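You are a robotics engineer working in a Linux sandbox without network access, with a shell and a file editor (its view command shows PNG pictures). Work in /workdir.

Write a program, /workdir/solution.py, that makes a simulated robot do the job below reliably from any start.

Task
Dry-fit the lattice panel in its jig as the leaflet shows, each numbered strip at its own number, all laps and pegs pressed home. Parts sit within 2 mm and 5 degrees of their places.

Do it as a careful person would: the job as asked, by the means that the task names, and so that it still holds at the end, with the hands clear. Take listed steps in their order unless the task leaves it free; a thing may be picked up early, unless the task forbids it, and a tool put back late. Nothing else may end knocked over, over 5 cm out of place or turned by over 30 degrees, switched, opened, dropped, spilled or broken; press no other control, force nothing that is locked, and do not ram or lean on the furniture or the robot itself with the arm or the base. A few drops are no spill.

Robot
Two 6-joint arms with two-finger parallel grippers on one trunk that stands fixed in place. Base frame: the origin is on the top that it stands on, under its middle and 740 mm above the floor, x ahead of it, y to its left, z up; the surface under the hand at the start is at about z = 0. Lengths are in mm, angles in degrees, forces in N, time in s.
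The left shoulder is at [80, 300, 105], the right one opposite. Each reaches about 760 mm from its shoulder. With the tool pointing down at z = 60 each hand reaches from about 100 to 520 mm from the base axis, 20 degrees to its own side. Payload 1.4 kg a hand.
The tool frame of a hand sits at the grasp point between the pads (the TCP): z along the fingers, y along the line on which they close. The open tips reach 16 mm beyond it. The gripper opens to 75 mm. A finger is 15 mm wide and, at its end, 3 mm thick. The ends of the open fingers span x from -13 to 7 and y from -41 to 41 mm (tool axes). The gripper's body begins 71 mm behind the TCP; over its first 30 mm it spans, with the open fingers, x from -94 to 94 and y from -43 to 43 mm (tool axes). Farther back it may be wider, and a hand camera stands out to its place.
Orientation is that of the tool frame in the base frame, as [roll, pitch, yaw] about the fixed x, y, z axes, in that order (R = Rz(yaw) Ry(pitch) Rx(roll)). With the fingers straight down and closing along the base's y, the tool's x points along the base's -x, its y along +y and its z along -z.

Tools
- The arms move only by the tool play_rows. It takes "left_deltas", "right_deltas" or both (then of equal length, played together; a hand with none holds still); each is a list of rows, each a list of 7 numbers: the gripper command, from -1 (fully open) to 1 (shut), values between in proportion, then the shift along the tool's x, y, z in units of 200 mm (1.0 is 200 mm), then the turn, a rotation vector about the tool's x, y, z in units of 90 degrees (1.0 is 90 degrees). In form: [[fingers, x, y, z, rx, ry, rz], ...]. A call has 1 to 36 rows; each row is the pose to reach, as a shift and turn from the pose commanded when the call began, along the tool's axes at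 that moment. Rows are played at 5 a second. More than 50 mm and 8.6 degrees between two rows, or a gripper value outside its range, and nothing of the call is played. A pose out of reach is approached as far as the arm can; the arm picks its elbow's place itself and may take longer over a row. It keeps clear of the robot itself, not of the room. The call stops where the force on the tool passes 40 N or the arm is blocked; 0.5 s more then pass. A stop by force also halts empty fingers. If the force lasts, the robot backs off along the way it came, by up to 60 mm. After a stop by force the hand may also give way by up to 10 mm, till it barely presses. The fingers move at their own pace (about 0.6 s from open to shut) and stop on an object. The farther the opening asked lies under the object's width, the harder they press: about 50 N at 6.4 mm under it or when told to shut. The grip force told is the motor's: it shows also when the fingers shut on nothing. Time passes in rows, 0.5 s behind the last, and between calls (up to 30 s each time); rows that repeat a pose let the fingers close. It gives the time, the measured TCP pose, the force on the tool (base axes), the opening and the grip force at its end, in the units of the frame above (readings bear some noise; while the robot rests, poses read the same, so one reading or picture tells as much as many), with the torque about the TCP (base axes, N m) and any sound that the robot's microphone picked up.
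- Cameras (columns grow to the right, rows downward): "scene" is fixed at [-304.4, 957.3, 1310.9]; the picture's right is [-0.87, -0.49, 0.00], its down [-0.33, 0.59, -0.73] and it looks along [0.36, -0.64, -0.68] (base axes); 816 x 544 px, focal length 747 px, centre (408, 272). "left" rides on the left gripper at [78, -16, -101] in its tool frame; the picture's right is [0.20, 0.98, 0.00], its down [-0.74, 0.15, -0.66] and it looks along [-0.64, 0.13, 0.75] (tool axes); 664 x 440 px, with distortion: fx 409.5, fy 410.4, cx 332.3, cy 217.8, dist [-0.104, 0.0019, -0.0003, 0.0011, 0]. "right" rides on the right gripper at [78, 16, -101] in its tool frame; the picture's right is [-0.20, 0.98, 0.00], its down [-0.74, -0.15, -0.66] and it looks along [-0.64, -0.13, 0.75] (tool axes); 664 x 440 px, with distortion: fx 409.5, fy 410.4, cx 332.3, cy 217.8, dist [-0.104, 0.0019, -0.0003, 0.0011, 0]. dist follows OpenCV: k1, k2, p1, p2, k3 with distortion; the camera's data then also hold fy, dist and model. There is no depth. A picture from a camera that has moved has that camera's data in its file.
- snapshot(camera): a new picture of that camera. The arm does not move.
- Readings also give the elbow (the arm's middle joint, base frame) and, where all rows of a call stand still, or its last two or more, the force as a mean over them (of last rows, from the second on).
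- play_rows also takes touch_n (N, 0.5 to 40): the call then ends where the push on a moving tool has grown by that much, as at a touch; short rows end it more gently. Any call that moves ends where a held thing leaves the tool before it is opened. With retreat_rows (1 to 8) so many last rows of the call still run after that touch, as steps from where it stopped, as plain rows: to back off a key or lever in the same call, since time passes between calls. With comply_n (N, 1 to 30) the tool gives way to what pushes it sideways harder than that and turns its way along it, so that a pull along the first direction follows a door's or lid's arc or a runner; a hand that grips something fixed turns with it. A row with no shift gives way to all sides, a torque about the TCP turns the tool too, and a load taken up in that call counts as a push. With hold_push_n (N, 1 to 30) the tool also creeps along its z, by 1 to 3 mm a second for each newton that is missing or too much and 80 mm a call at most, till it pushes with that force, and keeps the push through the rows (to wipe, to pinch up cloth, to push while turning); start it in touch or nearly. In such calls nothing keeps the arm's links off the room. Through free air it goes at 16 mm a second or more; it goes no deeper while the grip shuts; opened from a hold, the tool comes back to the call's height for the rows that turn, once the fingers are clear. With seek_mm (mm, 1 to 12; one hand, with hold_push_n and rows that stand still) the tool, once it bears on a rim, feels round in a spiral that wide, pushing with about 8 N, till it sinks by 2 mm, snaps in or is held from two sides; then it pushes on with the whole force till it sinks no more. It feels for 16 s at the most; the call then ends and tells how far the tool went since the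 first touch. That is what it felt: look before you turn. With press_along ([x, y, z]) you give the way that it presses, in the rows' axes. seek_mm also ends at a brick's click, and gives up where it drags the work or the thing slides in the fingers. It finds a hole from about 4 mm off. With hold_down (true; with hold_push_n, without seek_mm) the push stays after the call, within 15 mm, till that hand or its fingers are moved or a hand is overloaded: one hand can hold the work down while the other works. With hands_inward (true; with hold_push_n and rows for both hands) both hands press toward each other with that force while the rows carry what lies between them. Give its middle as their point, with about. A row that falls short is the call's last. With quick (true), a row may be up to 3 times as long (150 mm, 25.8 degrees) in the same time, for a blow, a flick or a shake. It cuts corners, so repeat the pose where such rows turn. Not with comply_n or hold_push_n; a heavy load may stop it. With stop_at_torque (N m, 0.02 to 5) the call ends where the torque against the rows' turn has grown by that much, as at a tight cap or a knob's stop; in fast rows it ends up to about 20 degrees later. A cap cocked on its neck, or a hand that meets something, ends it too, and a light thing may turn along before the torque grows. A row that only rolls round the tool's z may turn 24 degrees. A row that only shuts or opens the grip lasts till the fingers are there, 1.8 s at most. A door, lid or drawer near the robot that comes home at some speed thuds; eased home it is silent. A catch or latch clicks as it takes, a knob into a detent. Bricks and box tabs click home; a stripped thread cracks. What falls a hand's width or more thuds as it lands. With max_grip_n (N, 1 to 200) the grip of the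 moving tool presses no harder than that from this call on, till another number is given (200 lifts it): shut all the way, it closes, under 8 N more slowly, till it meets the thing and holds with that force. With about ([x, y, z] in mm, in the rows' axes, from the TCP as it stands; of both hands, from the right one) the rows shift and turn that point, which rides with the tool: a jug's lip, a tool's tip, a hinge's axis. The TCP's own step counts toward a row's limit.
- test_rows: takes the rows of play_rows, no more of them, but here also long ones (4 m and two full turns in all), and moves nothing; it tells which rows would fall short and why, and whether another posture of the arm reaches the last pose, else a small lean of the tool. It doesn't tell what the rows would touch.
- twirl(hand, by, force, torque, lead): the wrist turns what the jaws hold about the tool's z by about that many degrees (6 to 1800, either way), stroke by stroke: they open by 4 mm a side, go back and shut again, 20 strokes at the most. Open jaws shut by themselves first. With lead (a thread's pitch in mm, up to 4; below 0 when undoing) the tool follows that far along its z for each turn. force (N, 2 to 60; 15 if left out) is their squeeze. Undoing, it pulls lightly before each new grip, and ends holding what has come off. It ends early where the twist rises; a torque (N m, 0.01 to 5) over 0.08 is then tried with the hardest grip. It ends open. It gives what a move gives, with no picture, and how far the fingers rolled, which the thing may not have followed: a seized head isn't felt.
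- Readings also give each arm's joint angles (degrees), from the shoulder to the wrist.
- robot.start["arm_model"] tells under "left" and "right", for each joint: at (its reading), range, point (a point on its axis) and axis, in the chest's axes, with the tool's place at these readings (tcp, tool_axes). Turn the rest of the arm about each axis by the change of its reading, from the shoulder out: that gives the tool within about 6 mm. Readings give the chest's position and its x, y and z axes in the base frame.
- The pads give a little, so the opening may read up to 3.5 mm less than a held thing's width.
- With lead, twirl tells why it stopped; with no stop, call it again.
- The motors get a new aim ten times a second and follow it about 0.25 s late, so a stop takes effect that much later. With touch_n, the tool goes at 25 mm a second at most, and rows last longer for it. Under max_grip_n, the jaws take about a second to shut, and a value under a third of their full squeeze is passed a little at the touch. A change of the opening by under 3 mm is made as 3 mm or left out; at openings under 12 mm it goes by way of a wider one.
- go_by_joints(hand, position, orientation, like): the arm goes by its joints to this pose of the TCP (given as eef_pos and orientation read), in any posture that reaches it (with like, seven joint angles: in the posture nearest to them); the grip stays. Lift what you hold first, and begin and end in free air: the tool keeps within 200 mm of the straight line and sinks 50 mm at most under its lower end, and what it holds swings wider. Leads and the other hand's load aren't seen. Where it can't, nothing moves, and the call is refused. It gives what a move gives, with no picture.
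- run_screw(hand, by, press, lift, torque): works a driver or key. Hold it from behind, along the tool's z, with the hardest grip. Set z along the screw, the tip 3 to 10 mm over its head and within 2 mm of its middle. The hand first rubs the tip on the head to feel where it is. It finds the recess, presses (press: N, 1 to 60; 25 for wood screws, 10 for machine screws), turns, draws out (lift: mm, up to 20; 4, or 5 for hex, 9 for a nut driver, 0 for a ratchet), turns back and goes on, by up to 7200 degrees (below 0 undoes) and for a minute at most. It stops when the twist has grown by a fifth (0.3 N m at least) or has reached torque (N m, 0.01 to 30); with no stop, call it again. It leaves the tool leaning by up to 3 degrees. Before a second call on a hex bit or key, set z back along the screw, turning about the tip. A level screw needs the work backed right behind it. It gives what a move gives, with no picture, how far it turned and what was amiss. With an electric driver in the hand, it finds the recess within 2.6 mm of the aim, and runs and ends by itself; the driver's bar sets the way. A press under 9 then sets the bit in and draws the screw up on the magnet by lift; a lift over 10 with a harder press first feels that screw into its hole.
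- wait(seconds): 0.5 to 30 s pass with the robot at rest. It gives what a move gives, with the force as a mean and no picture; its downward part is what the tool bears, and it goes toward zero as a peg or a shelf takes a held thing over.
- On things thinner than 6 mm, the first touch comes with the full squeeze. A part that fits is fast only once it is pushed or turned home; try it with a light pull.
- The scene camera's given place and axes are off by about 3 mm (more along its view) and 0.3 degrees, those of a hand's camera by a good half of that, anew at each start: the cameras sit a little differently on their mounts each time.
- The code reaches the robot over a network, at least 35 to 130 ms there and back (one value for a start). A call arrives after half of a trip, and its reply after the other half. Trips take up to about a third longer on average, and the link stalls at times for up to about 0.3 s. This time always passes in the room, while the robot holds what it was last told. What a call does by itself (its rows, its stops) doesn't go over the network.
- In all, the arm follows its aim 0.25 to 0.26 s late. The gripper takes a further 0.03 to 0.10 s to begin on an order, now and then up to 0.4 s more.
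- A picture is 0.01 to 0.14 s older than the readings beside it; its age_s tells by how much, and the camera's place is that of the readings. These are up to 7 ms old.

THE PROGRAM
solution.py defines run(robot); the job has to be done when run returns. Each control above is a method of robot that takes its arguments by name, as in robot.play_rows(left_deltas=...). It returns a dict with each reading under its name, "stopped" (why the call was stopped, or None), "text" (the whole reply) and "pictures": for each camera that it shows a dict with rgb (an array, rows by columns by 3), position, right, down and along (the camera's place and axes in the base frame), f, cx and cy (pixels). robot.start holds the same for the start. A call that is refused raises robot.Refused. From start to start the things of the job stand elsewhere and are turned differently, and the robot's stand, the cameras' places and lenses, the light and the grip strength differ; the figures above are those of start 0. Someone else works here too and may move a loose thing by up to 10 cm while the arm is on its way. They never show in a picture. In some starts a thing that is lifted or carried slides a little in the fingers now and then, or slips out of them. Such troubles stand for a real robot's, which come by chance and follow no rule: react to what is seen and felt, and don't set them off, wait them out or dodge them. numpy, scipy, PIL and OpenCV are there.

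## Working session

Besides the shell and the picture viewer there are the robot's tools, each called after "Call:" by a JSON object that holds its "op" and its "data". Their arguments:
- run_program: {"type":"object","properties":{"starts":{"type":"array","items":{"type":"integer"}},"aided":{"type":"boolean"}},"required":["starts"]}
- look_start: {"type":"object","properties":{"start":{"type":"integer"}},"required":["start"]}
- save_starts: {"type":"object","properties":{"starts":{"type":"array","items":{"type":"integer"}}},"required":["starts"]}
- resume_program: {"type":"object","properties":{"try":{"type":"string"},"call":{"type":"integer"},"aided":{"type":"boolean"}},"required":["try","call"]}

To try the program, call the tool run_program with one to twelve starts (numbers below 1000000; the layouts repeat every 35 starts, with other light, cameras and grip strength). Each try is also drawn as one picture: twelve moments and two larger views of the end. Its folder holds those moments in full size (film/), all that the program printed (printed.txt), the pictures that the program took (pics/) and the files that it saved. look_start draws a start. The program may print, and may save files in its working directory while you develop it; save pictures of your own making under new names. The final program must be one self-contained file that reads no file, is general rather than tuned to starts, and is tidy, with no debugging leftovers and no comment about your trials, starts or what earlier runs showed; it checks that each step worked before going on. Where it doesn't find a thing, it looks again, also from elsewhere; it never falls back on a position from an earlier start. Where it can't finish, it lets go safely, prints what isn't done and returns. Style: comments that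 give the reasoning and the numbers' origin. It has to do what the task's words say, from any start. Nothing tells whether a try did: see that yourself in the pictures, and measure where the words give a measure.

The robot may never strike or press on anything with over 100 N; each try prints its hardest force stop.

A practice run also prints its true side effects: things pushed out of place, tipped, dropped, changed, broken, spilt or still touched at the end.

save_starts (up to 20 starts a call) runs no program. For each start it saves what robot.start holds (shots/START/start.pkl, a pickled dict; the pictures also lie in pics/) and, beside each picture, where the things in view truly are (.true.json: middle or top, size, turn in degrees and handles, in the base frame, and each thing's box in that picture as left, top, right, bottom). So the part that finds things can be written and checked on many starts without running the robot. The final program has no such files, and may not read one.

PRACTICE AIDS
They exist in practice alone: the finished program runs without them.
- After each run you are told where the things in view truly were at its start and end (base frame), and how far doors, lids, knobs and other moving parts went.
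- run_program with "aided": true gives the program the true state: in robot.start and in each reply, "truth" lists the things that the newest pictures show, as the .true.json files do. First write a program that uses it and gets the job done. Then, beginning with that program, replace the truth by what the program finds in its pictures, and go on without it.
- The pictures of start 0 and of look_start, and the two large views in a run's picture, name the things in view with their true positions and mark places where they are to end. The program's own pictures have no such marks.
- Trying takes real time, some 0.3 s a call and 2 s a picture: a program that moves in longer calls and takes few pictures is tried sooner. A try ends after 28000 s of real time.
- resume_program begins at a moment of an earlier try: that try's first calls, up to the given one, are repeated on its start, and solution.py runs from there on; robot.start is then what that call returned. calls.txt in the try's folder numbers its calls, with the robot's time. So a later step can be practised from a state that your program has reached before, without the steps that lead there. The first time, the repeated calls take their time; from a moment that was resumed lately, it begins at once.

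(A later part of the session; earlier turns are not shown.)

Call:
{"op": "run_program", "data": {"starts": [146,147,148,149,150,151,152,153,154,155,156,157]}}

```text
start 146: the program ran to its end; ended at 209 s after 84 calls; force stops 0; side effects: none; picture: runs/057_start146/film.png
truly, at the start (base frame, mm): frame stile middle [188.0, -460.0, 8.0], turned 4.0 degrees; frame rail middle [121.0, -664.0, 8.0], turned -22.0 degrees; frame stile middle [241.0, -563.0, 8.0], turned -4.0 degrees; frame rail middle [332.0, -698.0, 8.0], turned -156.0 degrees; numbered cross strip middle [-132.0, -62.0, 9.0], turned 142.0 degrees; numbered cross strip middle [103.0, 55.0, 16.0], turned -90.0 degrees; numbered cross strip middle [144.0, 55.0, 16.0], turned -90.0 degrees; numbered cross strip middle [185.0, 55.0, 16.0], turned -90.0 degrees; numbered cross strip middle [226.0, 55.0, 16.0], turned -90.0 degrees; numbered cross strip middle [267.0, 55.0, 16.0], turned -90.0 degrees; numbered cross strip middle [308.0, 55.0, 16.0], turned -90.0 degrees; long notched strip middle [311.0, -235.0, 16.0], turned -90.0 degrees; long notched strip middle [349.0, -235.0, 16.0], turned -90.0 degrees; corner peg middle [117.0, 170.0, 23.0], turned -90.0 degrees; corner peg middle [162.0, 170.0, 23.0], turned -90.0 degrees; corner peg middle [207.0, 170.0, 23.0], turned -90.0 degrees
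truly, at the end (base frame, mm): frame stile middle [188.0, -460.0, 8.0], turned 4.0 degrees; frame rail middle [121.0, -664.0, 8.0], turned -22.0 degrees; frame stile middle [241.0, -563.0, 8.0], turned -4.0 degrees; frame rail middle [332.0, -698.0, 8.0], turned -156.0 degrees; numbered cross strip middle [-132.0, -62.0, 9.0], turned 142.0 degrees; numbered cross strip middle [103.0, 55.0, 16.0], turned -90.0 degrees; numbered cross strip middle [144.0, 55.0, 16.0], turned -90.0 degrees; numbered cross strip middle [185.0, 55.0, 16.0], turned -90.0 degrees; numbered cross strip middle [226.0, 55.0, 16.0], turned -90.0 degrees; numbered cross strip middle [267.0, 55.0, 16.0], turned -90.0 degrees; numbered cross strip middle [308.0, 55.0, 16.0], turned -90.0 degrees; long notched strip middle [311.0, -235.0, 16.0], turned -90.0 degrees; long notched strip middle [349.0, -235.0, 16.0], turned -90.0 degrees; corner peg middle [117.0, 170.0, 23.0], turned -90.0 degrees; corner peg middle [162.0, 170.0, 23.0], turned -90.0 degrees; corner peg middle [207.0, 170.0, 23.0], turned -90.0 degrees
Giving up: an arm's foot stands in the place of the near stile.
Not done: stile (far), stile (near), rail (right), rail (left), peg (far right), peg (near right), peg (far left), peg (near left), cross strip (1), cross strip (2), cross strip (3), cross strip (4), cross strip (5), cross strip (6), cross strip (7), long strip (far), long strip (near).

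start 147: the program ran to its end; ended at 1571 s after 752 calls; force stops 0; side effects: none; picture: runs/057_start147/film.png
truly, at the start (base frame, mm): frame stile middle [360.0, -330.0, 8.0], turned 0.0 degrees; frame rail middle [332.0, -590.0, 8.0], turned 175.0 degrees; frame stile middle [340.0, -384.0, 8.0], turned -1.0 degrees; frame rail middle [343.0, -499.0, 8.0], turned -19.0 degrees; numbered cross strip middle [26.0, 84.0, 9.0], turned -15.0 degrees; numbered cross strip middle [253.0, 205.0, 16.0], turned -90.0 degrees; numbered cross strip middle [294.0, 205.0, 16.0], turned -90.0 degrees; numbered cross strip middle [335.0, 205.0, 16.0], turned -90.0 degrees; numbered cross strip middle [376.0, 205.0, 16.0], turned -90.0 degrees; numbered cross strip middle [417.0, 205.0, 16.0], turned -90.0 degrees; numbered cross strip middle [557.0, 299.0, 9.0], turned -79.0 degrees; long notched strip middle [461.0, -85.0, 16.0], turned -90.0 degrees; long notched strip middle [499.0, -85.0, 16.0], turned -90.0 degrees; corner peg middle [267.0, 320.0, 23.0], turned -90.0 degrees; corner peg middle [312.0, 320.0, 23.0], turned -90.0 degrees; corner peg middle [357.0, 320.0, 23.0], turned -90.0 degrees
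truly, at the end (base frame, mm): frame stile middle [377.0, -85.0, 20.0], turned 90.0 degrees; frame rail middle [310.0, 72.0, 20.0], turned -180.0 degrees; frame stile middle [243.0, -85.0, 20.0], turned -90.0 degrees; frame rail middle [310.0, -242.0, 20.0], turned 0.0 degrees; numbered cross strip middle [310.0, -86.0, 21.0], turned 0.0 degrees; numbered cross strip middle [310.0, 22.0, 21.0], turned 0.0 degrees; numbered cross strip middle [310.0, -158.0, 21.0], turned 0.0 degrees; numbered cross strip middle [310.0, -50.0, 21.0], turned 0.0 degrees; numbered cross strip middle [310.0, -194.0, 21.0], turned -180.0 degrees; numbered cross strip middle [310.0, -14.0, 21.0], turned 0.0 degrees; numbered cross strip middle [310.0, -122.0, 21.0], turned 0.0 degrees; long notched strip middle [328.0, -85.0, 21.0], turned -90.0 degrees; long notched strip middle [291.0, -86.0, 21.0], turned -90.0 degrees; corner peg middle [242.0, 72.0, 30.0], turned -150.0 degrees; corner peg middle [376.0, -243.0, 30.0], turned 119.0 degrees; corner peg middle [377.0, 72.0, 30.0], turned -130.0 degrees
The panel is fitted.

start 148: the program ran to its end; ended at 1893 s after 942 calls; force stops 0; side effects: none; picture: runs/057_start148/film.png
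truly, at the start (base frame, mm): frame stile middle [438.0, -391.0, 8.0], turned 0.0 degrees; frame rail middle [273.0, -552.0, 8.0], turned 141.0 degrees; frame stile middle [192.0, -451.0, 8.0], turned 0.0 degrees; frame rail middle [524.0, -549.0, 8.0], turned 165.0 degrees; numbered cross strip middle [34.0, 98.0, 9.0], turned 143.0 degrees; numbered cross strip middle [203.0, 155.0, 16.0], turned -90.0 degrees; numbered cross strip middle [244.0, 155.0, 16.0], turned -90.0 degrees; numbered cross strip middle [299.0, 78.0, 9.0], turned -5.0 degrees; numbered cross strip middle [326.0, 155.0, 16.0], turned -90.0 degrees; numbered cross strip middle [367.0, 155.0, 16.0], turned -90.0 degrees; numbered cross strip middle [408.0, 155.0, 16.0], turned -90.0 degrees; long notched strip middle [386.0, -74.0, 9.0], turned 86.0 degrees; long notched strip middle [449.0, -135.0, 16.0], turned -90.0 degrees; corner peg middle [217.0, 270.0, 23.0], turned -90.0 degrees; corner peg middle [262.0, 270.0, 23.0], turned -90.0 degrees; corner peg middle [307.0, 270.0, 23.0], turned -90.0 degrees
truly, at the end (base frame, mm): frame stile middle [193.0, -135.0, 20.0], turned -90.0 degrees; frame rail middle [260.0, -292.0, 20.0], turned 0.0 degrees; frame stile middle [327.0, -135.0, 20.0], turned 90.0 degrees; frame rail middle [260.0, 22.0, 20.0], turned -180.0 degrees; numbered cross strip middle [260.0, -135.0, 21.0], turned -180.0 degrees; numbered cross strip middle [260.0, -27.0, 21.0], turned 0.0 degrees; numbered cross strip middle [260.0, -207.0, 21.0], turned -180.0 degrees; numbered cross strip middle [260.0, -99.0, 21.0], turned -180.0 degrees; numbered cross strip middle [260.0, -243.0, 21.0], turned -180.0 degrees; numbered cross strip middle [260.0, -63.0, 21.0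], turned 0.0 degrees; numbered cross strip middle [260.0, -171.0, 21.0], turned -180.0 degrees; long notched strip middle [242.0, -136.0, 21.0], turned 90.0 degrees; long notched strip middle [278.0, -135.0, 21.0], turned -90.0 degrees; corner peg middle [193.0, 22.0, 30.0], turned 100.0 degrees; corner peg middle [327.0, -292.0, 30.0], turned 140.0 degrees; corner peg middle [327.0, 22.0, 30.0], turned -130.0 degrees
Trying again, as the long strip is stuck 12 mm over its place.
Trying again, as the long strip is stuck 12 mm over its place.
Trying again, as the long strip is stuck 11 mm over its place.
Setback: the long strip is stuck 12 mm over its place.
Setback: stopped in row 8 (right hand): the held thing left the tool; the commanded pose is now the measured one.
The panel is fitted.

start 149: the program ran to its end; ended at 1517 s after 766 calls; force stops 0; side effects: none; picture: runs/057_start149/film.png
truly, at the start (base frame, mm): frame stile middle [281.0, -224.0, 8.0], turned -7.0 degrees; frame rail middle [606.0, -389.0, 8.0], turned 135.0 degrees; frame stile middle [324.0, -303.0, 8.0], turned -2.0 degrees; frame rail middle [412.0, -441.0, 8.0], turned 91.0 degrees; numbered cross strip middle [165.0, 407.0, 9.0], turned 95.0 degrees; numbered cross strip middle [253.0, 305.0, 16.0], turned -90.0 degrees; numbered cross strip middle [294.0, 305.0, 16.0], turned -90.0 degrees; numbered cross strip middle [335.0, 305.0, 16.0], turned -90.0 degrees; numbered cross strip middle [376.0, 305.0, 16.0], turned -90.0 degrees; numbered cross strip middle [417.0, 305.0, 16.0], turned -90.0 degrees; numbered cross strip middle [458.0, 305.0, 16.0], turned -90.0 degrees; long notched strip middle [461.0, 15.0, 16.0], turned -90.0 degrees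; long notched strip middle [499.0, 15.0, 16.0], turned -90.0 degrees; corner peg middle [357.0, 420.0, 23.0], turned -90.0 degrees; corner peg middle [402.0, 420.0, 23.0], turned -90.0 degrees; leaflet middle [617.0, 35.0, 133.0], turned -90.0 degrees
truly, at the end (base frame, mm): frame stile middle [243.0, 15.0, 20.0], turned -90.0 degrees; frame rail middle [310.0, 172.0, 20.0], turned 180.0 degrees; frame stile middle [377.0, 15.0, 20.0], turned 90.0 degrees; frame rail middle [309.0, -142.0, 20.0], turned 0.0 degrees; numbered cross strip middle [310.0, 16.0, 21.0], turned 0.0 degrees; numbered cross strip middle [310.0, 124.0, 21.0], turned 180.0 degrees; numbered cross strip middle [309.0, -56.0, 21.0], turned 180.0 degrees; numbered cross strip middle [310.0, 52.0, 21.0], turned 0.0 degrees; numbered cross strip middle [309.0, -92.0, 21.0], turned 180.0 degrees; numbered cross strip middle [310.0, -20.0, 21.0], turned 180.0 degrees; long notched strip middle [328.0, 15.0, 21.0], turned -90.0 degrees; long notched strip middle [291.0, 16.0, 21.0], turned -90.0 degrees; corner peg middle [243.0, 173.0, 30.0], turned -150.0 degrees; corner peg middle [377.0, 172.0, 30.0], turned -140.0 degrees; hold-down arm middle [255.0, 688.0, 16.0], turned -90.0 degrees
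The panel is fitted.

start 150: the program ran to its end; ended at 1611 s after 809 calls; force stops 0; side effects: none; picture: runs/057_start150/film.png
truly, at the start (base frame, mm): frame stile middle [482.0, -410.0, 8.0], turned -9.0 degrees; frame rail middle [117.0, -448.0, 8.0], turned 63.0 degrees; frame stile middle [392.0, -610.0, 8.0], turned -16.0 degrees; frame rail middle [483.0, -491.0, 8.0], turned -3.0 degrees; numbered cross strip middle [171.0, 262.0, 9.0], turned -133.0 degrees; numbered cross strip middle [253.0, 155.0, 16.0], turned -90.0 degrees; numbered cross strip middle [294.0, 155.0, 16.0], turned -90.0 degrees; numbered cross strip middle [335.0, 155.0, 16.0], turned -90.0 degrees; numbered cross strip middle [376.0, 155.0, 16.0], turned -90.0 degrees; numbered cross strip middle [417.0, 155.0, 16.0], turned -90.0 degrees; numbered cross strip middle [458.0, 155.0, 16.0], turned -90.0 degrees; long notched strip middle [461.0, -135.0, 16.0], turned -90.0 degrees; long notched strip middle [499.0, -135.0, 16.0], turned -90.0 degrees; corner peg middle [267.0, 270.0, 23.0], turned -90.0 degrees; corner peg middle [312.0, 270.0, 23.0], turned -90.0 degrees; corner peg middle [357.0, 270.0, 23.0], turned -90.0 degrees
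truly, at the end (base frame, mm): frame stile middle [377.0, -135.0, 20.0], turned 90.0 degrees; frame rail middle [310.0, 22.0, 20.0], turned 180.0 degrees; frame stile middle [243.0, -135.0, 20.0], turned -90.0 degrees; frame rail middle [310.0, -292.0, 20.0], turned 0.0 degrees; numbered cross strip middle [310.0, -136.0, 21.0], turned 0.0 degrees; numbered cross strip middle [310.0, -28.0, 21.0], turned 0.0 degrees; numbered cross strip middle [310.0, -208.0, 21.0], turned -180.0 degrees; numbered cross strip middle [310.0, -100.0, 21.0], turned 0.0 degrees; numbered cross strip middle [310.0, -244.0, 21.0], turned -180.0 degrees; numbered cross strip middle [310.0, -64.0, 21.0], turned 0.0 degrees; numbered cross strip middle [310.0, -172.0, 21.0], turned 0.0 degrees; long notched strip middle [328.0, -135.0, 21.0], turned -90.0 degrees; long notched strip middle [292.0, -135.0, 21.0], turned -90.0 degrees; corner peg middle [243.0, 22.0, 30.0], turned -130.0 degrees; hold-down arm middle [255.0, 538.0, 16.0], turned -90.0 degrees; hold-down arm middle [255.0, 598.0, 16.0], turned -90.0 degrees
Setback: stopped in row 7 (right hand): the held thing left the tool; the commanded pose is now the measured one.
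The panel is fitted.

start 151: the program ran to its end; ended at 258 s after 91 calls; force stops 0; side effects: none; picture: runs/057_start151/film.png
truly, at the start (base frame, mm): frame stile middle [98.0, -491.0, 8.0], turned 0.0 degrees; frame rail middle [99.0, -692.0, 8.0], turned 39.0 degrees; frame stile middle [210.0, -546.0, 8.0], turned 0.0 degrees; frame rail middle [316.0, -683.0, 8.0], turned 4.0 degrees; numbered cross strip middle [-101.0, 6.0, 9.0], turned -60.0 degrees; numbered cross strip middle [26.0, 158.0, 9.0], turned 162.0 degrees; numbered cross strip middle [144.0, 55.0, 16.0], turned -90.0 degrees; numbered cross strip middle [185.0, 55.0, 16.0], turned -90.0 degrees; numbered cross strip middle [226.0, 55.0, 16.0], turned -90.0 degrees; numbered cross strip middle [267.0, 55.0, 16.0], turned -90.0 degrees; numbered cross strip middle [308.0, 55.0, 16.0], turned -90.0 degrees; long notched strip middle [283.0, -274.0, 9.0], turned 89.0 degrees; long notched strip middle [349.0, -235.0, 16.0], turned -90.0 degrees; corner peg middle [117.0, 170.0, 23.0], turned -90.0 degrees; corner peg middle [162.0, 170.0, 23.0], turned -90.0 degrees; corner peg middle [207.0, 170.0, 23.0], turned -90.0 degrees
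truly, at the end (base frame, mm): frame stile middle [98.0, -491.0, 8.0], turned 0.0 degrees; frame rail middle [99.0, -692.0, 8.0], turned 39.0 degrees; frame stile middle [210.0, -546.0, 8.0], turned 0.0 degrees; frame rail middle [316.0, -683.0, 8.0], turned 4.0 degrees; numbered cross strip middle [-101.0, 6.0, 9.0], turned -60.0 degrees; numbered cross strip middle [26.0, 158.0, 9.0], turned 162.0 degrees; numbered cross strip middle [144.0, 55.0, 16.0], turned -90.0 degrees; numbered cross strip middle [185.0, 55.0, 16.0], turned -90.0 degrees; numbered cross strip middle [226.0, 55.0, 16.0], turned -90.0 degrees; numbered cross strip middle [267.0, 55.0, 16.0], turned -90.0 degrees; long notched strip middle [283.0, -274.0, 9.0], turned 89.0 degrees; long notched strip middle [349.0, -235.0, 16.0], turned -90.0 degrees; hold-down arm middle [105.0, 438.0, 16.0], turned -90.0 degrees; leaflet middle [464.0, -221.0, 133.0], turned -90.0 degrees
Giving up: an arm's foot stands in the place of the near stile.
Not done: stile (far), stile (near), rail (right), rail (left), peg (far right), peg (near right), peg (far left), peg (near left), cross strip (1), cross strip (2), cross strip (3), cross strip (4), cross strip (5), cross strip (6), cross strip (7), long strip (far), long strip (near).

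start 152: the program ran to its end; ended at 1436 s after 731 calls; force stops 0; side effects: none; picture: runs/057_start152/film.png
truly, at the start (base frame, mm): frame stile middle [337.0, -310.0, 8.0], turned 0.0 degrees; frame rail middle [277.0, -533.0, 8.0], turned 113.0 degrees; frame stile middle [279.0, -376.0, 8.0], turned 180.0 degrees; frame rail middle [415.0, -542.0, 8.0], turned 48.0 degrees; numbered cross strip middle [212.0, 205.0, 16.0], turned -90.0 degrees; numbered cross strip middle [253.0, 205.0, 16.0], turned -90.0 degrees; numbered cross strip middle [294.0, 205.0, 16.0], turned -90.0 degrees; numbered cross strip middle [335.0, 205.0, 16.0], turned -90.0 degrees; numbered cross strip middle [376.0, 205.0, 16.0], turned -90.0 degrees; numbered cross strip middle [417.0, 205.0, 16.0], turned -90.0 degrees; numbered cross strip middle [458.0, 205.0, 16.0], turned -90.0 degrees; long notched strip middle [461.0, -85.0, 16.0], turned -90.0 degrees; long notched strip middle [499.0, -85.0, 16.0], turned -90.0 degrees; corner peg middle [267.0, 320.0, 23.0], turned -90.0 degrees; corner peg middle [312.0, 320.0, 23.0], turned -90.0 degrees; corner peg middle [357.0, 320.0, 23.0], turned -90.0 degrees
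truly, at the end (base frame, mm): frame stile middle [377.0, -85.0, 20.0], turned 90.0 degrees; frame rail middle [310.0, 72.0, 20.0], turned 180.0 degrees; frame stile middle [243.0, -85.0, 20.0], turned -90.0 degrees; frame rail middle [310.0, -242.0, 20.0], turned 0.0 degrees; numbered cross strip middle [310.0, -86.0, 21.0], turned 0.0 degrees; numbered cross strip middle [310.0, 22.0, 21.0], turned 0.0 degrees; numbered cross strip middle [310.0, -158.0, 21.0], turned 0.0 degrees; numbered cross strip middle [310.0, -50.0, 21.0], turned 0.0 degrees; numbered cross strip middle [310.0, -194.0, 21.0], turned 180.0 degrees; numbered cross strip middle [310.0, -14.0, 21.0], turned 0.0 degrees; numbered cross strip middle [310.0, -122.0, 21.0], turned 0.0 degrees; long notched strip middle [328.0, -86.0, 21.0], turned -90.0 degrees; long notched strip middle [292.0, -85.0, 21.0], turned -90.0 degrees; corner peg middle [377.0, 72.0, 30.0], turned -120.0 degrees; corner peg middle [377.0, -243.0, 30.0], turned 120.0 degrees; corner peg middle [243.0, 72.0, 30.0], turned -140.0 degrees
The panel is fitted.

start 153: the program ran to its end; ended at 1634 s after 795 calls; force stops 0; side effects: none; picture: runs/057_start153/film.png
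truly, at the start (base frame, mm): frame stile middle [410.0, -390.0, 8.0], turned 1.0 degrees; frame rail middle [423.0, -602.0, 8.0], turned 179.0 degrees; frame stile middle [360.0, -446.0, 8.0], turned 0.0 degrees; frame rail middle [464.0, -503.0, 8.0], turned 6.0 degrees; numbered cross strip middle [170.0, 123.0, 9.0], turned -95.0 degrees; numbered cross strip middle [253.0, 155.0, 16.0], turned -90.0 degrees; numbered cross strip middle [294.0, 155.0, 16.0], turned -90.0 degrees; numbered cross strip middle [335.0, 155.0, 16.0], turned -90.0 degrees; numbered cross strip middle [376.0, 155.0, 16.0], turned -90.0 degrees; numbered cross strip middle [417.0, 155.0, 16.0], turned -90.0 degrees; numbered cross strip middle [458.0, 155.0, 16.0], turned -90.0 degrees; long notched strip middle [461.0, -135.0, 16.0], turned -90.0 degrees; long notched strip middle [499.0, -135.0, 16.0], turned -90.0 degrees; corner peg middle [267.0, 270.0, 23.0], turned -90.0 degrees; corner peg middle [312.0, 270.0, 23.0], turned -90.0 degrees; corner peg middle [357.0, 270.0, 23.0], turned -90.0 degrees
truly, at the end (base frame, mm): frame stile middle [243.0, -135.0, 20.0], turned -90.0 degrees; frame rail middle [309.0, 22.0, 20.0], turned 180.0 degrees; frame stile middle [377.0, -135.0, 20.0], turned 90.0 degrees; frame rail middle [309.0, -292.0, 20.0], turned 0.0 degrees; numbered cross strip middle [309.0, -136.0, 21.0], turned 180.0 degrees; numbered cross strip middle [309.0, -28.0, 21.0], turned 0.0 degrees; numbered cross strip middle [309.0, -208.0, 21.0], turned 180.0 degrees; numbered cross strip middle [309.0, -100.0, 21.0], turned 0.0 degrees; numbered cross strip middle [309.0, -244.0, 21.0], turned 180.0 degrees; numbered cross strip middle [309.0, -64.0, 21.0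], turned 0.0 degrees; numbered cross strip middle [309.0, -172.0, 21.0], turned 0.0 degrees; long notched strip middle [327.0, -136.0, 21.0], turned -90.0 degrees; long notched strip middle [292.0, -136.0, 21.0], turned -90.0 degrees; corner peg middle [376.0, 22.0, 30.0], turned -121.0 degrees; corner peg middle [242.0, 22.0, 30.0], turned -150.0 degrees; hold-down arm middle [255.0, 538.0, 16.0], turned -90.0 degrees
The panel is fitted.

start 154: the program ran to its end; ended at 1895 s after 915 calls; force stops 0; side effects: none; picture: runs/057_start154/film.png
truly, at the start (base frame, mm): frame stile middle [270.0, -378.0, 8.0], turned -1.0 degrees; frame stile middle [281.0, -432.0, 8.0], turned 0.0 degrees; frame rail middle [527.0, -487.0, 8.0], turned -176.0 degrees; numbered cross strip middle [62.0, 143.0, 9.0], turned -165.0 degrees; numbered cross strip middle [203.0, 155.0, 16.0], turned -90.0 degrees; numbered cross strip middle [244.0, 155.0, 16.0], turned -90.0 degrees; numbered cross strip middle [285.0, 155.0, 16.0], turned -90.0 degrees; numbered cross strip middle [326.0, 155.0, 16.0], turned -90.0 degrees; numbered cross strip middle [367.0, 155.0, 16.0], turned -90.0 degrees; numbered cross strip middle [408.0, 155.0, 16.0], turned -90.0 degrees; long notched strip middle [411.0, -135.0, 16.0], turned -90.0 degrees; long notched strip middle [449.0, -135.0, 16.0], turned -90.0 degrees; corner peg middle [217.0, 270.0, 23.0], turned -90.0 degrees; corner peg middle [262.0, 270.0, 23.0], turned -90.0 degrees; corner peg middle [352.0, 270.0, 23.0], turned -90.0 degrees; leaflet middle [574.0, -135.0, 133.0], turned -90.0 degrees
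truly, at the end (base frame, mm): frame stile middle [327.0, -135.0, 20.0], turned 90.0 degrees; frame rail middle [260.0, -292.0, 20.0], turned 0.0 degrees; frame stile middle [193.0, -135.0, 20.0], turned -90.0 degrees; frame rail middle [260.0, 22.0, 20.0], turned 180.0 degrees; numbered cross strip middle [260.0, -135.0, 21.0], turned 0.0 degrees; numbered cross strip middle [260.0, -27.0, 21.0], turned 0.0 degrees; numbered cross strip middle [260.0, -207.0, 21.0], turned -180.0 degrees; numbered cross strip middle [260.0, -99.0, 21.0], turned 0.0 degrees; numbered cross strip middle [261.0, -243.0, 21.0], turned 180.0 degrees; numbered cross strip middle [260.0, -63.0, 21.0], turned 0.0 degrees; numbered cross strip middle [260.0, -171.0, 21.0], turned 0.0 degrees; long notched strip middle [278.0, -136.0, 21.0], turned -90.0 degrees; long notched strip middle [242.0, -135.0, 21.0], turned -90.0 degrees; corner peg middle [327.0, 22.0, 30.0], turned -131.0 degrees; star knob middle [385.0, 528.0, 12.0], turned -90.0 degrees
Setback: the cross strip is not where it was.
Setback: the cross strip is not where it was.
Setback: the cross strip is not where it was.
Setback: the cross strip is not where it was.
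The panel is fitted.

start 155: the program ran to its end; ended at 1520 s after 775 calls; force stops 0; side effects: none; picture: runs/057_start155/film.png
truly, at the start (base frame, mm): frame stile middle [208.0, -639.0, 8.0], turned -174.0 degrees; frame rail middle [263.0, -540.0, 8.0], turned -12.0 degrees; frame stile middle [282.0, -453.0, 8.0], turned -3.0 degrees; frame rail middle [575.0, -532.0, 8.0], turned 32.0 degrees; numbered cross strip middle [161.0, 75.0, 9.0], turned -58.0 degrees; numbered cross strip middle [253.0, 105.0, 16.0], turned -90.0 degrees; numbered cross strip middle [294.0, 105.0, 16.0], turned -90.0 degrees; numbered cross strip middle [335.0, 105.0, 16.0], turned -90.0 degrees; numbered cross strip middle [376.0, 105.0, 16.0], turned -90.0 degrees; numbered cross strip middle [417.0, 105.0, 16.0], turned -90.0 degrees; numbered cross strip middle [458.0, 105.0, 16.0], turned -90.0 degrees; long notched strip middle [461.0, -185.0, 16.0], turned -90.0 degrees; long notched strip middle [499.0, -185.0, 16.0], turned -90.0 degrees; corner peg middle [267.0, 220.0, 23.0], turned -90.0 degrees; corner peg middle [312.0, 220.0, 23.0], turned -90.0 degrees; corner peg middle [402.0, 220.0, 23.0], turned -90.0 degrees
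truly, at the end (base frame, mm): frame stile middle [243.0, -185.0, 20.0], turned -90.0 degrees; frame rail middle [309.0, -342.0, 20.0], turned 0.0 degrees; frame stile middle [377.0, -185.0, 20.0], turned 90.0 degrees; frame rail middle [310.0, -28.0, 20.0], turned 180.0 degrees; numbered cross strip middle [310.0, -186.0, 21.0], turned 180.0 degrees; numbered cross strip middle [310.0, -78.0, 21.0], turned 180.0 degrees; numbered cross strip middle [310.0, -258.0, 21.0], turned 180.0 degrees; numbered cross strip middle [310.0, -150.0, 21.0], turned 180.0 degrees; numbered cross strip middle [310.0, -294.0, 21.0], turned 180.0 degrees; numbered cross strip middle [310.0, -114.0, 21.0], turned 0.0 degrees; numbered cross strip middle [310.0, -222.0, 21.0], turned 180.0 degrees; long notched strip middle [328.0, -185.0, 21.0], turned -90.0 degrees; long notched strip middle [292.0, -185.0, 21.0], turned -90.0 degrees; corner peg middle [376.0, -342.0, 30.0], turned 178.0 degrees; corner peg middle [242.0, -342.0, 30.0], turned 150.0 degrees; corner peg middle [377.0, -28.0, 30.0], turned -130.0 degrees
The panel is fitted.

start 156: the program ran to its end; ended at 1513 s after 787 calls; force stops 0; side effects: none; picture: runs/057_start156/film.png
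truly, at the start (base frame, mm): frame stile middle [251.0, -428.0, 8.0], turned 6.0 degrees; frame rail middle [85.0, -571.0, 8.0], turned 8.0 degrees; frame stile middle [360.0, -496.0, 8.0], turned 0.0 degrees; frame rail middle [329.0, -622.0, 8.0], turned -62.0 degrees; numbered cross strip middle [83.0, 63.0, 9.0], turned -98.0 degrees; numbered cross strip middle [253.0, 105.0, 16.0], turned -90.0 degrees; numbered cross strip middle [294.0, 105.0, 16.0], turned -90.0 degrees; numbered cross strip middle [335.0, 105.0, 16.0], turned -90.0 degrees; numbered cross strip middle [379.0, 187.0, 9.0], turned 171.0 degrees; numbered cross strip middle [417.0, 105.0, 16.0], turned -90.0 degrees; numbered cross strip middle [458.0, 105.0, 16.0], turned -90.0 degrees; long notched strip middle [461.0, -185.0, 16.0], turned -90.0 degrees; long notched strip middle [499.0, -185.0, 16.0], turned -90.0 degrees; corner peg middle [267.0, 220.0, 23.0], turned -90.0 degrees; corner peg middle [312.0, 220.0, 23.0], turned -90.0 degrees; corner peg middle [357.0, 220.0, 23.0], turned -90.0 degrees
truly, at the end (base frame, mm): frame stile middle [377.0, -185.0, 20.0], turned 90.0 degrees; frame rail middle [309.0, -342.0, 20.0], turned 0.0 degrees; frame stile middle [243.0, -185.0, 20.0], turned -90.0 degrees; frame rail middle [309.0, -28.0, 20.0], turned 180.0 degrees; numbered cross strip middle [309.0, -186.0, 21.0], turned 180.0 degrees; numbered cross strip middle [309.0, -78.0, 21.0], turned 0.0 degrees; numbered cross strip middle [309.0, -258.0, 21.0], turned 180.0 degrees; numbered cross strip middle [309.0, -150.0, 21.0], turned 180.0 degrees; numbered cross strip middle [309.0, -294.0, 21.0], turned 0.0 degrees; numbered cross strip middle [309.0, -114.0, 21.0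], turned 0.0 degrees; numbered cross strip middle [309.0, -222.0, 21.0], turned 180.0 degrees; long notched strip middle [328.0, -185.0, 21.0], turned -90.0 degrees; long notched strip middle [291.0, -186.0, 21.0], turned -90.0 degrees; corner peg middle [376.0, -342.0, 30.0], turned -155.0 degrees; corner peg middle [242.0, -342.0, 30.0], turned 150.0 degrees; corner peg middle [377.0, -28.0, 30.0], turned -121.0 degrees
Setback: the rail is not where it was.
The panel is fitted.

start 157: the program ran to its end; ended at 1472 s after 770 calls; force stops 0; side effects: none; picture: runs/057_start157/film.png
truly, at the start (base frame, mm): frame stile middle [369.0, -429.0, 8.0], turned 179.0 degrees; frame rail middle [365.0, -610.0, 8.0], turned 176.0 degrees; frame stile middle [345.0, -492.0, 8.0], turned -2.0 degrees; frame rail middle [625.0, -604.0, 8.0], turned 72.0 degrees; numbered cross strip middle [142.0, 160.0, 9.0], turned -158.0 degrees; numbered cross strip middle [253.0, 105.0, 16.0], turned -90.0 degrees; numbered cross strip middle [294.0, 105.0, 16.0], turned -90.0 degrees; numbered cross strip middle [335.0, 105.0, 16.0], turned -90.0 degrees; numbered cross strip middle [376.0, 105.0, 16.0], turned -90.0 degrees; numbered cross strip middle [417.0, 105.0, 16.0], turned -90.0 degrees; numbered cross strip middle [458.0, 105.0, 16.0], turned -90.0 degrees; long notched strip middle [461.0, -185.0, 16.0], turned -90.0 degrees; long notched strip middle [499.0, -185.0, 16.0], turned -90.0 degrees; corner peg middle [267.0, 220.0, 23.0], turned -90.0 degrees; corner peg middle [312.0, 220.0, 23.0], turned -90.0 degrees; corner peg middle [357.0, 220.0, 23.0], turned -90.0 degrees
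truly, at the end (base frame, mm): frame stile middle [243.0, -185.0, 20.0], turned -90.0 degrees; frame rail middle [310.0, -342.0, 20.0], turned 0.0 degrees; frame stile middle [377.0, -185.0, 20.0], turned 90.0 degrees; frame rail middle [309.0, -28.0, 20.0], turned -180.0 degrees; numbered cross strip middle [310.0, -185.0, 21.0], turned 180.0 degrees; numbered cross strip middle [309.0, -77.0, 21.0], turned 180.0 degrees; numbered cross strip middle [310.0, -257.0, 21.0], turned 180.0 degrees; numbered cross strip middle [310.0, -149.0, 21.0], turned 180.0 degrees; numbered cross strip middle [310.0, -293.0, 21.0], turned 180.0 degrees; numbered cross strip middle [310.0, -113.0, 21.0], turned 0.0 degrees; numbered cross strip middle [310.0, -221.0, 21.0], turned 180.0 degrees; long notched strip middle [327.0, -186.0, 21.0], turned -90.0 degrees; long notched strip middle [292.0, -185.0, 21.0], turned -90.0 degrees; corner peg middle [377.0, -28.0, 30.0], turned -129.0 degrees; hold-down arm middle [255.0, 488.0, 16.0], turned -90.0 degrees; star knob middle [360.0, 478.0, 12.0], turned -90.0 degrees
Setback: stopped in row 8 (right hand): the held thing left the tool; the commanded pose is now the measured one.
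Trying again, as the rail has caught on a stile.
The panel is fitted.
```

```bash
cd /workdir && cmp solution.py tmp/final_v5.py && cmp solution.py runs/057_start157/solution.py && echo same
ls runs/057_start150/pics | wc -l; timeout 500 python3 dev/pegs.py 057 && echo ok
```

```text
same
244
ok
```

View /workdir/tmp/a.png

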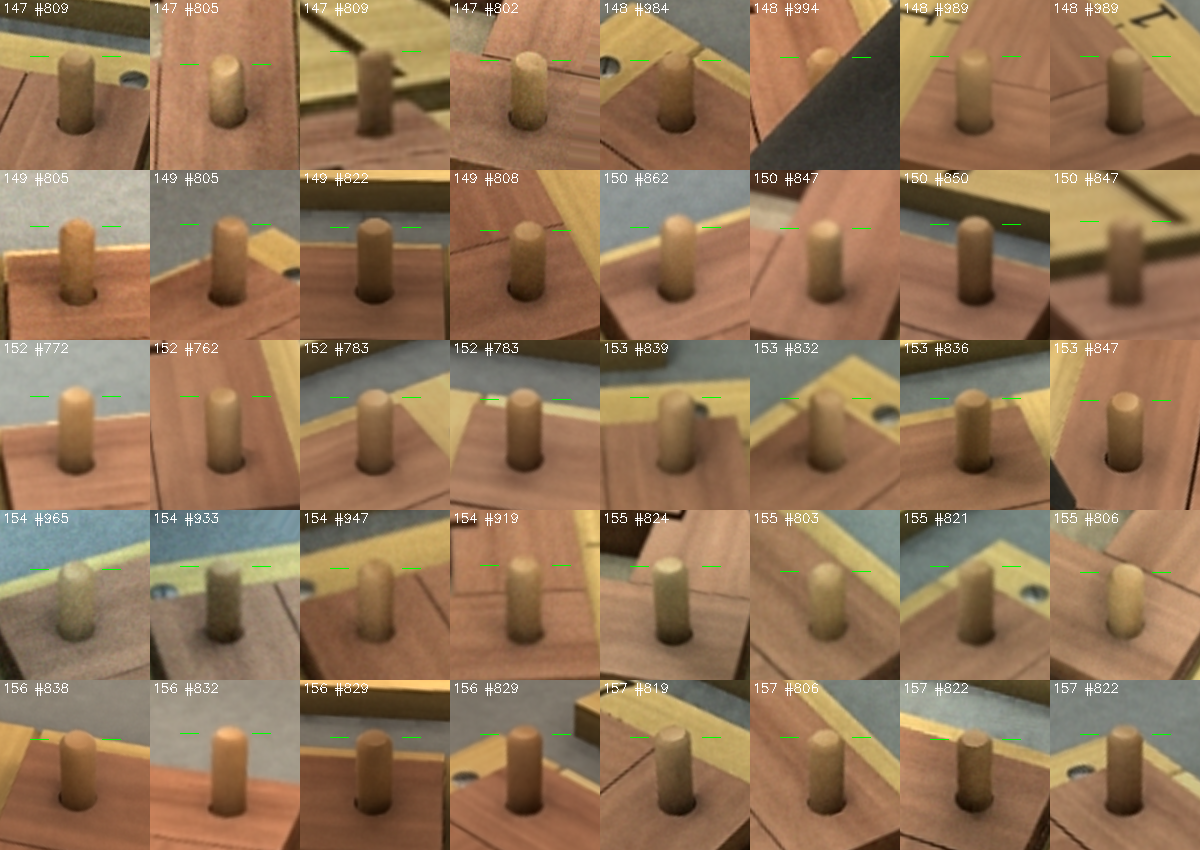

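View /workdir/runs/057_start149/film.png

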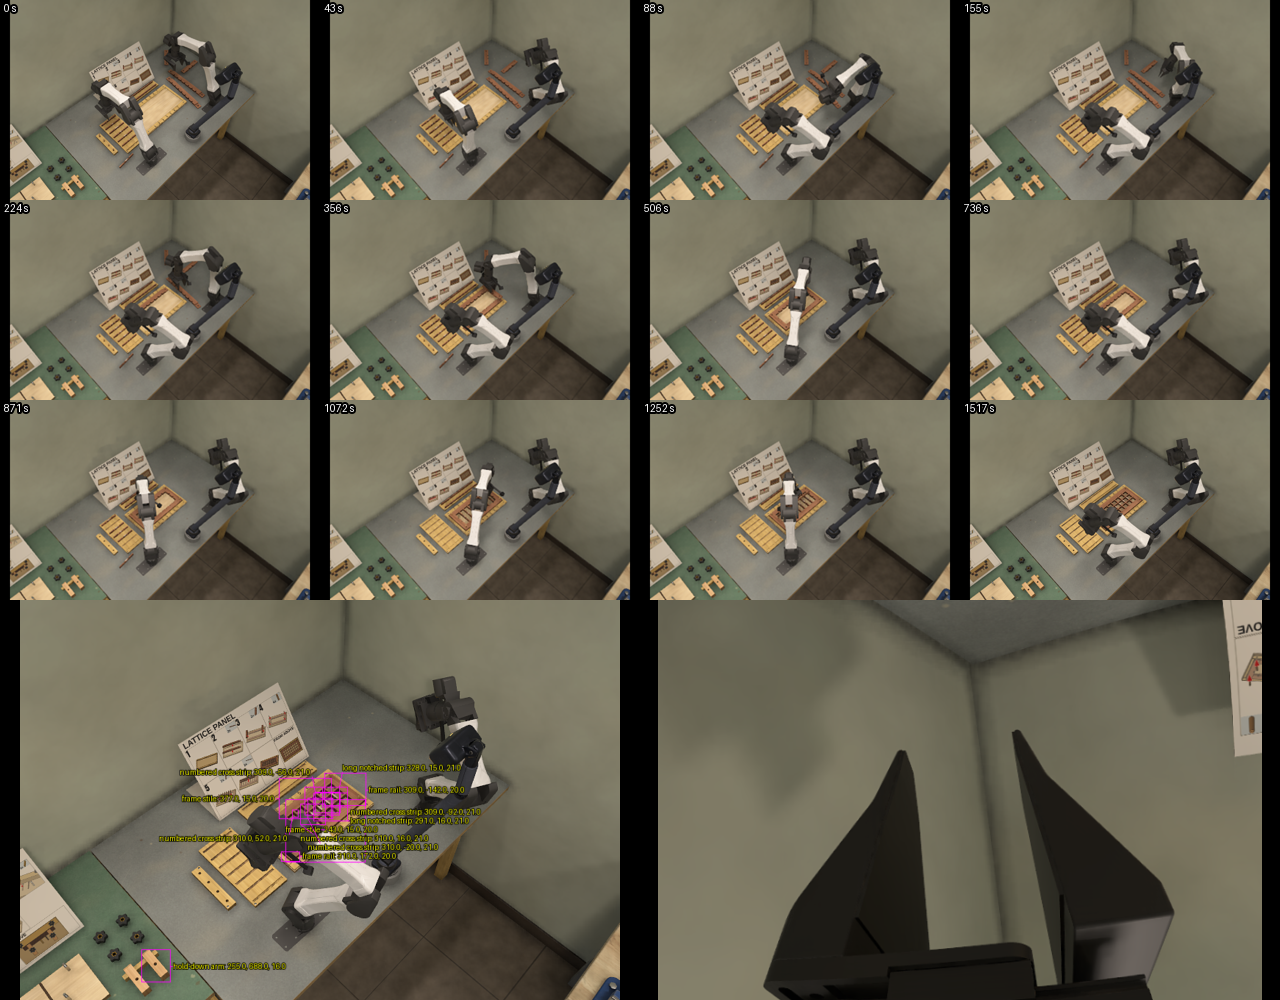

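View /workdir/runs/057_start151/film.png

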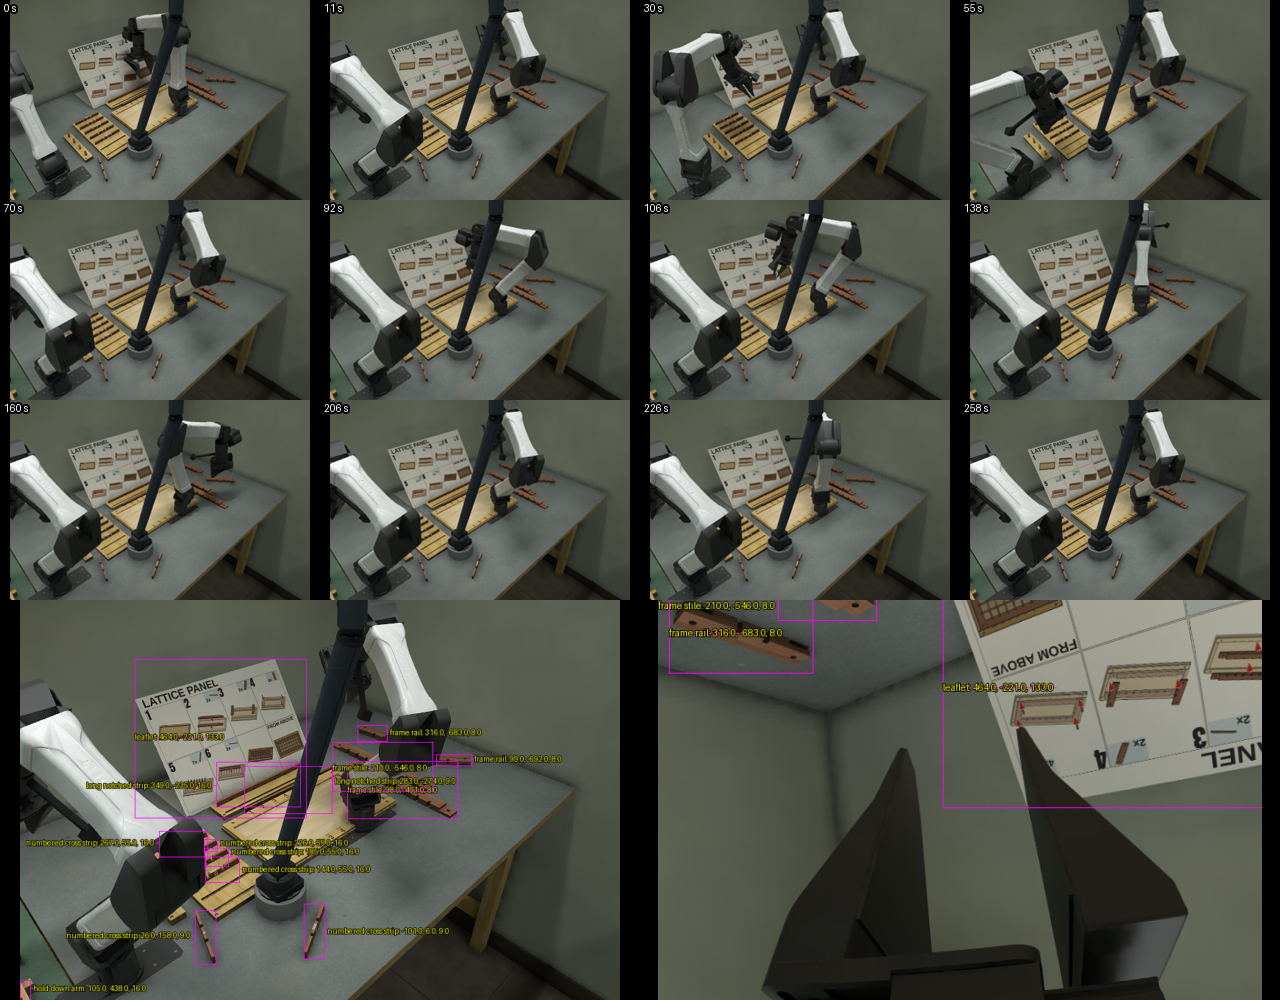

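```bash
cd /workdir && cmp solution.py tmp/final_v5.py && echo same && wc solution.py && cat tmp/v9.py && ls -d */057_start149* 2>/dev/null; ls */057_start149/pics | tail -30; tail -30 */057_start149/printed.txt
```

```text
same
  2775  17970 140750 solution.py
exec(open('/workdir/dev/lib.py').read())
ims=[]
for n in sys.argv[4:]:
    f=glob.glob('/workdir/runs/%s/pics/%s_*.png'%(sys.argv[1],n.zfill(3)))[0]
    im=cv2.imread(f); im=im if 'scene' in f else cv2.rotate(im,cv2.ROTATE_180); s=float(sys.argv[3])*664/im.shape[1]; im=cv2.resize(im,None,fx=s,fy=s,interpolation=cv2.INTER_AREA); im=(255*(im/255.)**.75).astype('u1')
    cv2.putText(im,os.path.basename(f)[:-4],(4,16),0,.5,(0,255,255),1); ims.append(im)
mont(ims,int(sys.argv[2]))
runs/057_start149
732_left.json
732_left.png
735_left.json
735_left.png
766_left.json
766_left.png
773_right.json
773_right.png
780_left.json
780_left.png
786_right.json
786_right.png
791_left.json
791_left.png
794_left.json
794_left.png
799_right.json
799_right.png
805_left.json
805_left.png
808_left.json
808_left.png
811_left.json
811_left.png
814_left.json
814_left.png
819_right.json
819_right.png
822_right.json
822_right.png
The panel is fitted.
```

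```bash
cd /workdir && python3 tmp/v9.py 057_start149 2 1.0 805 808 811 814 819 822; ls runs/057_start149
```

```text
calls.txt
film
film.png
pics
printed.txt
solution.py
```

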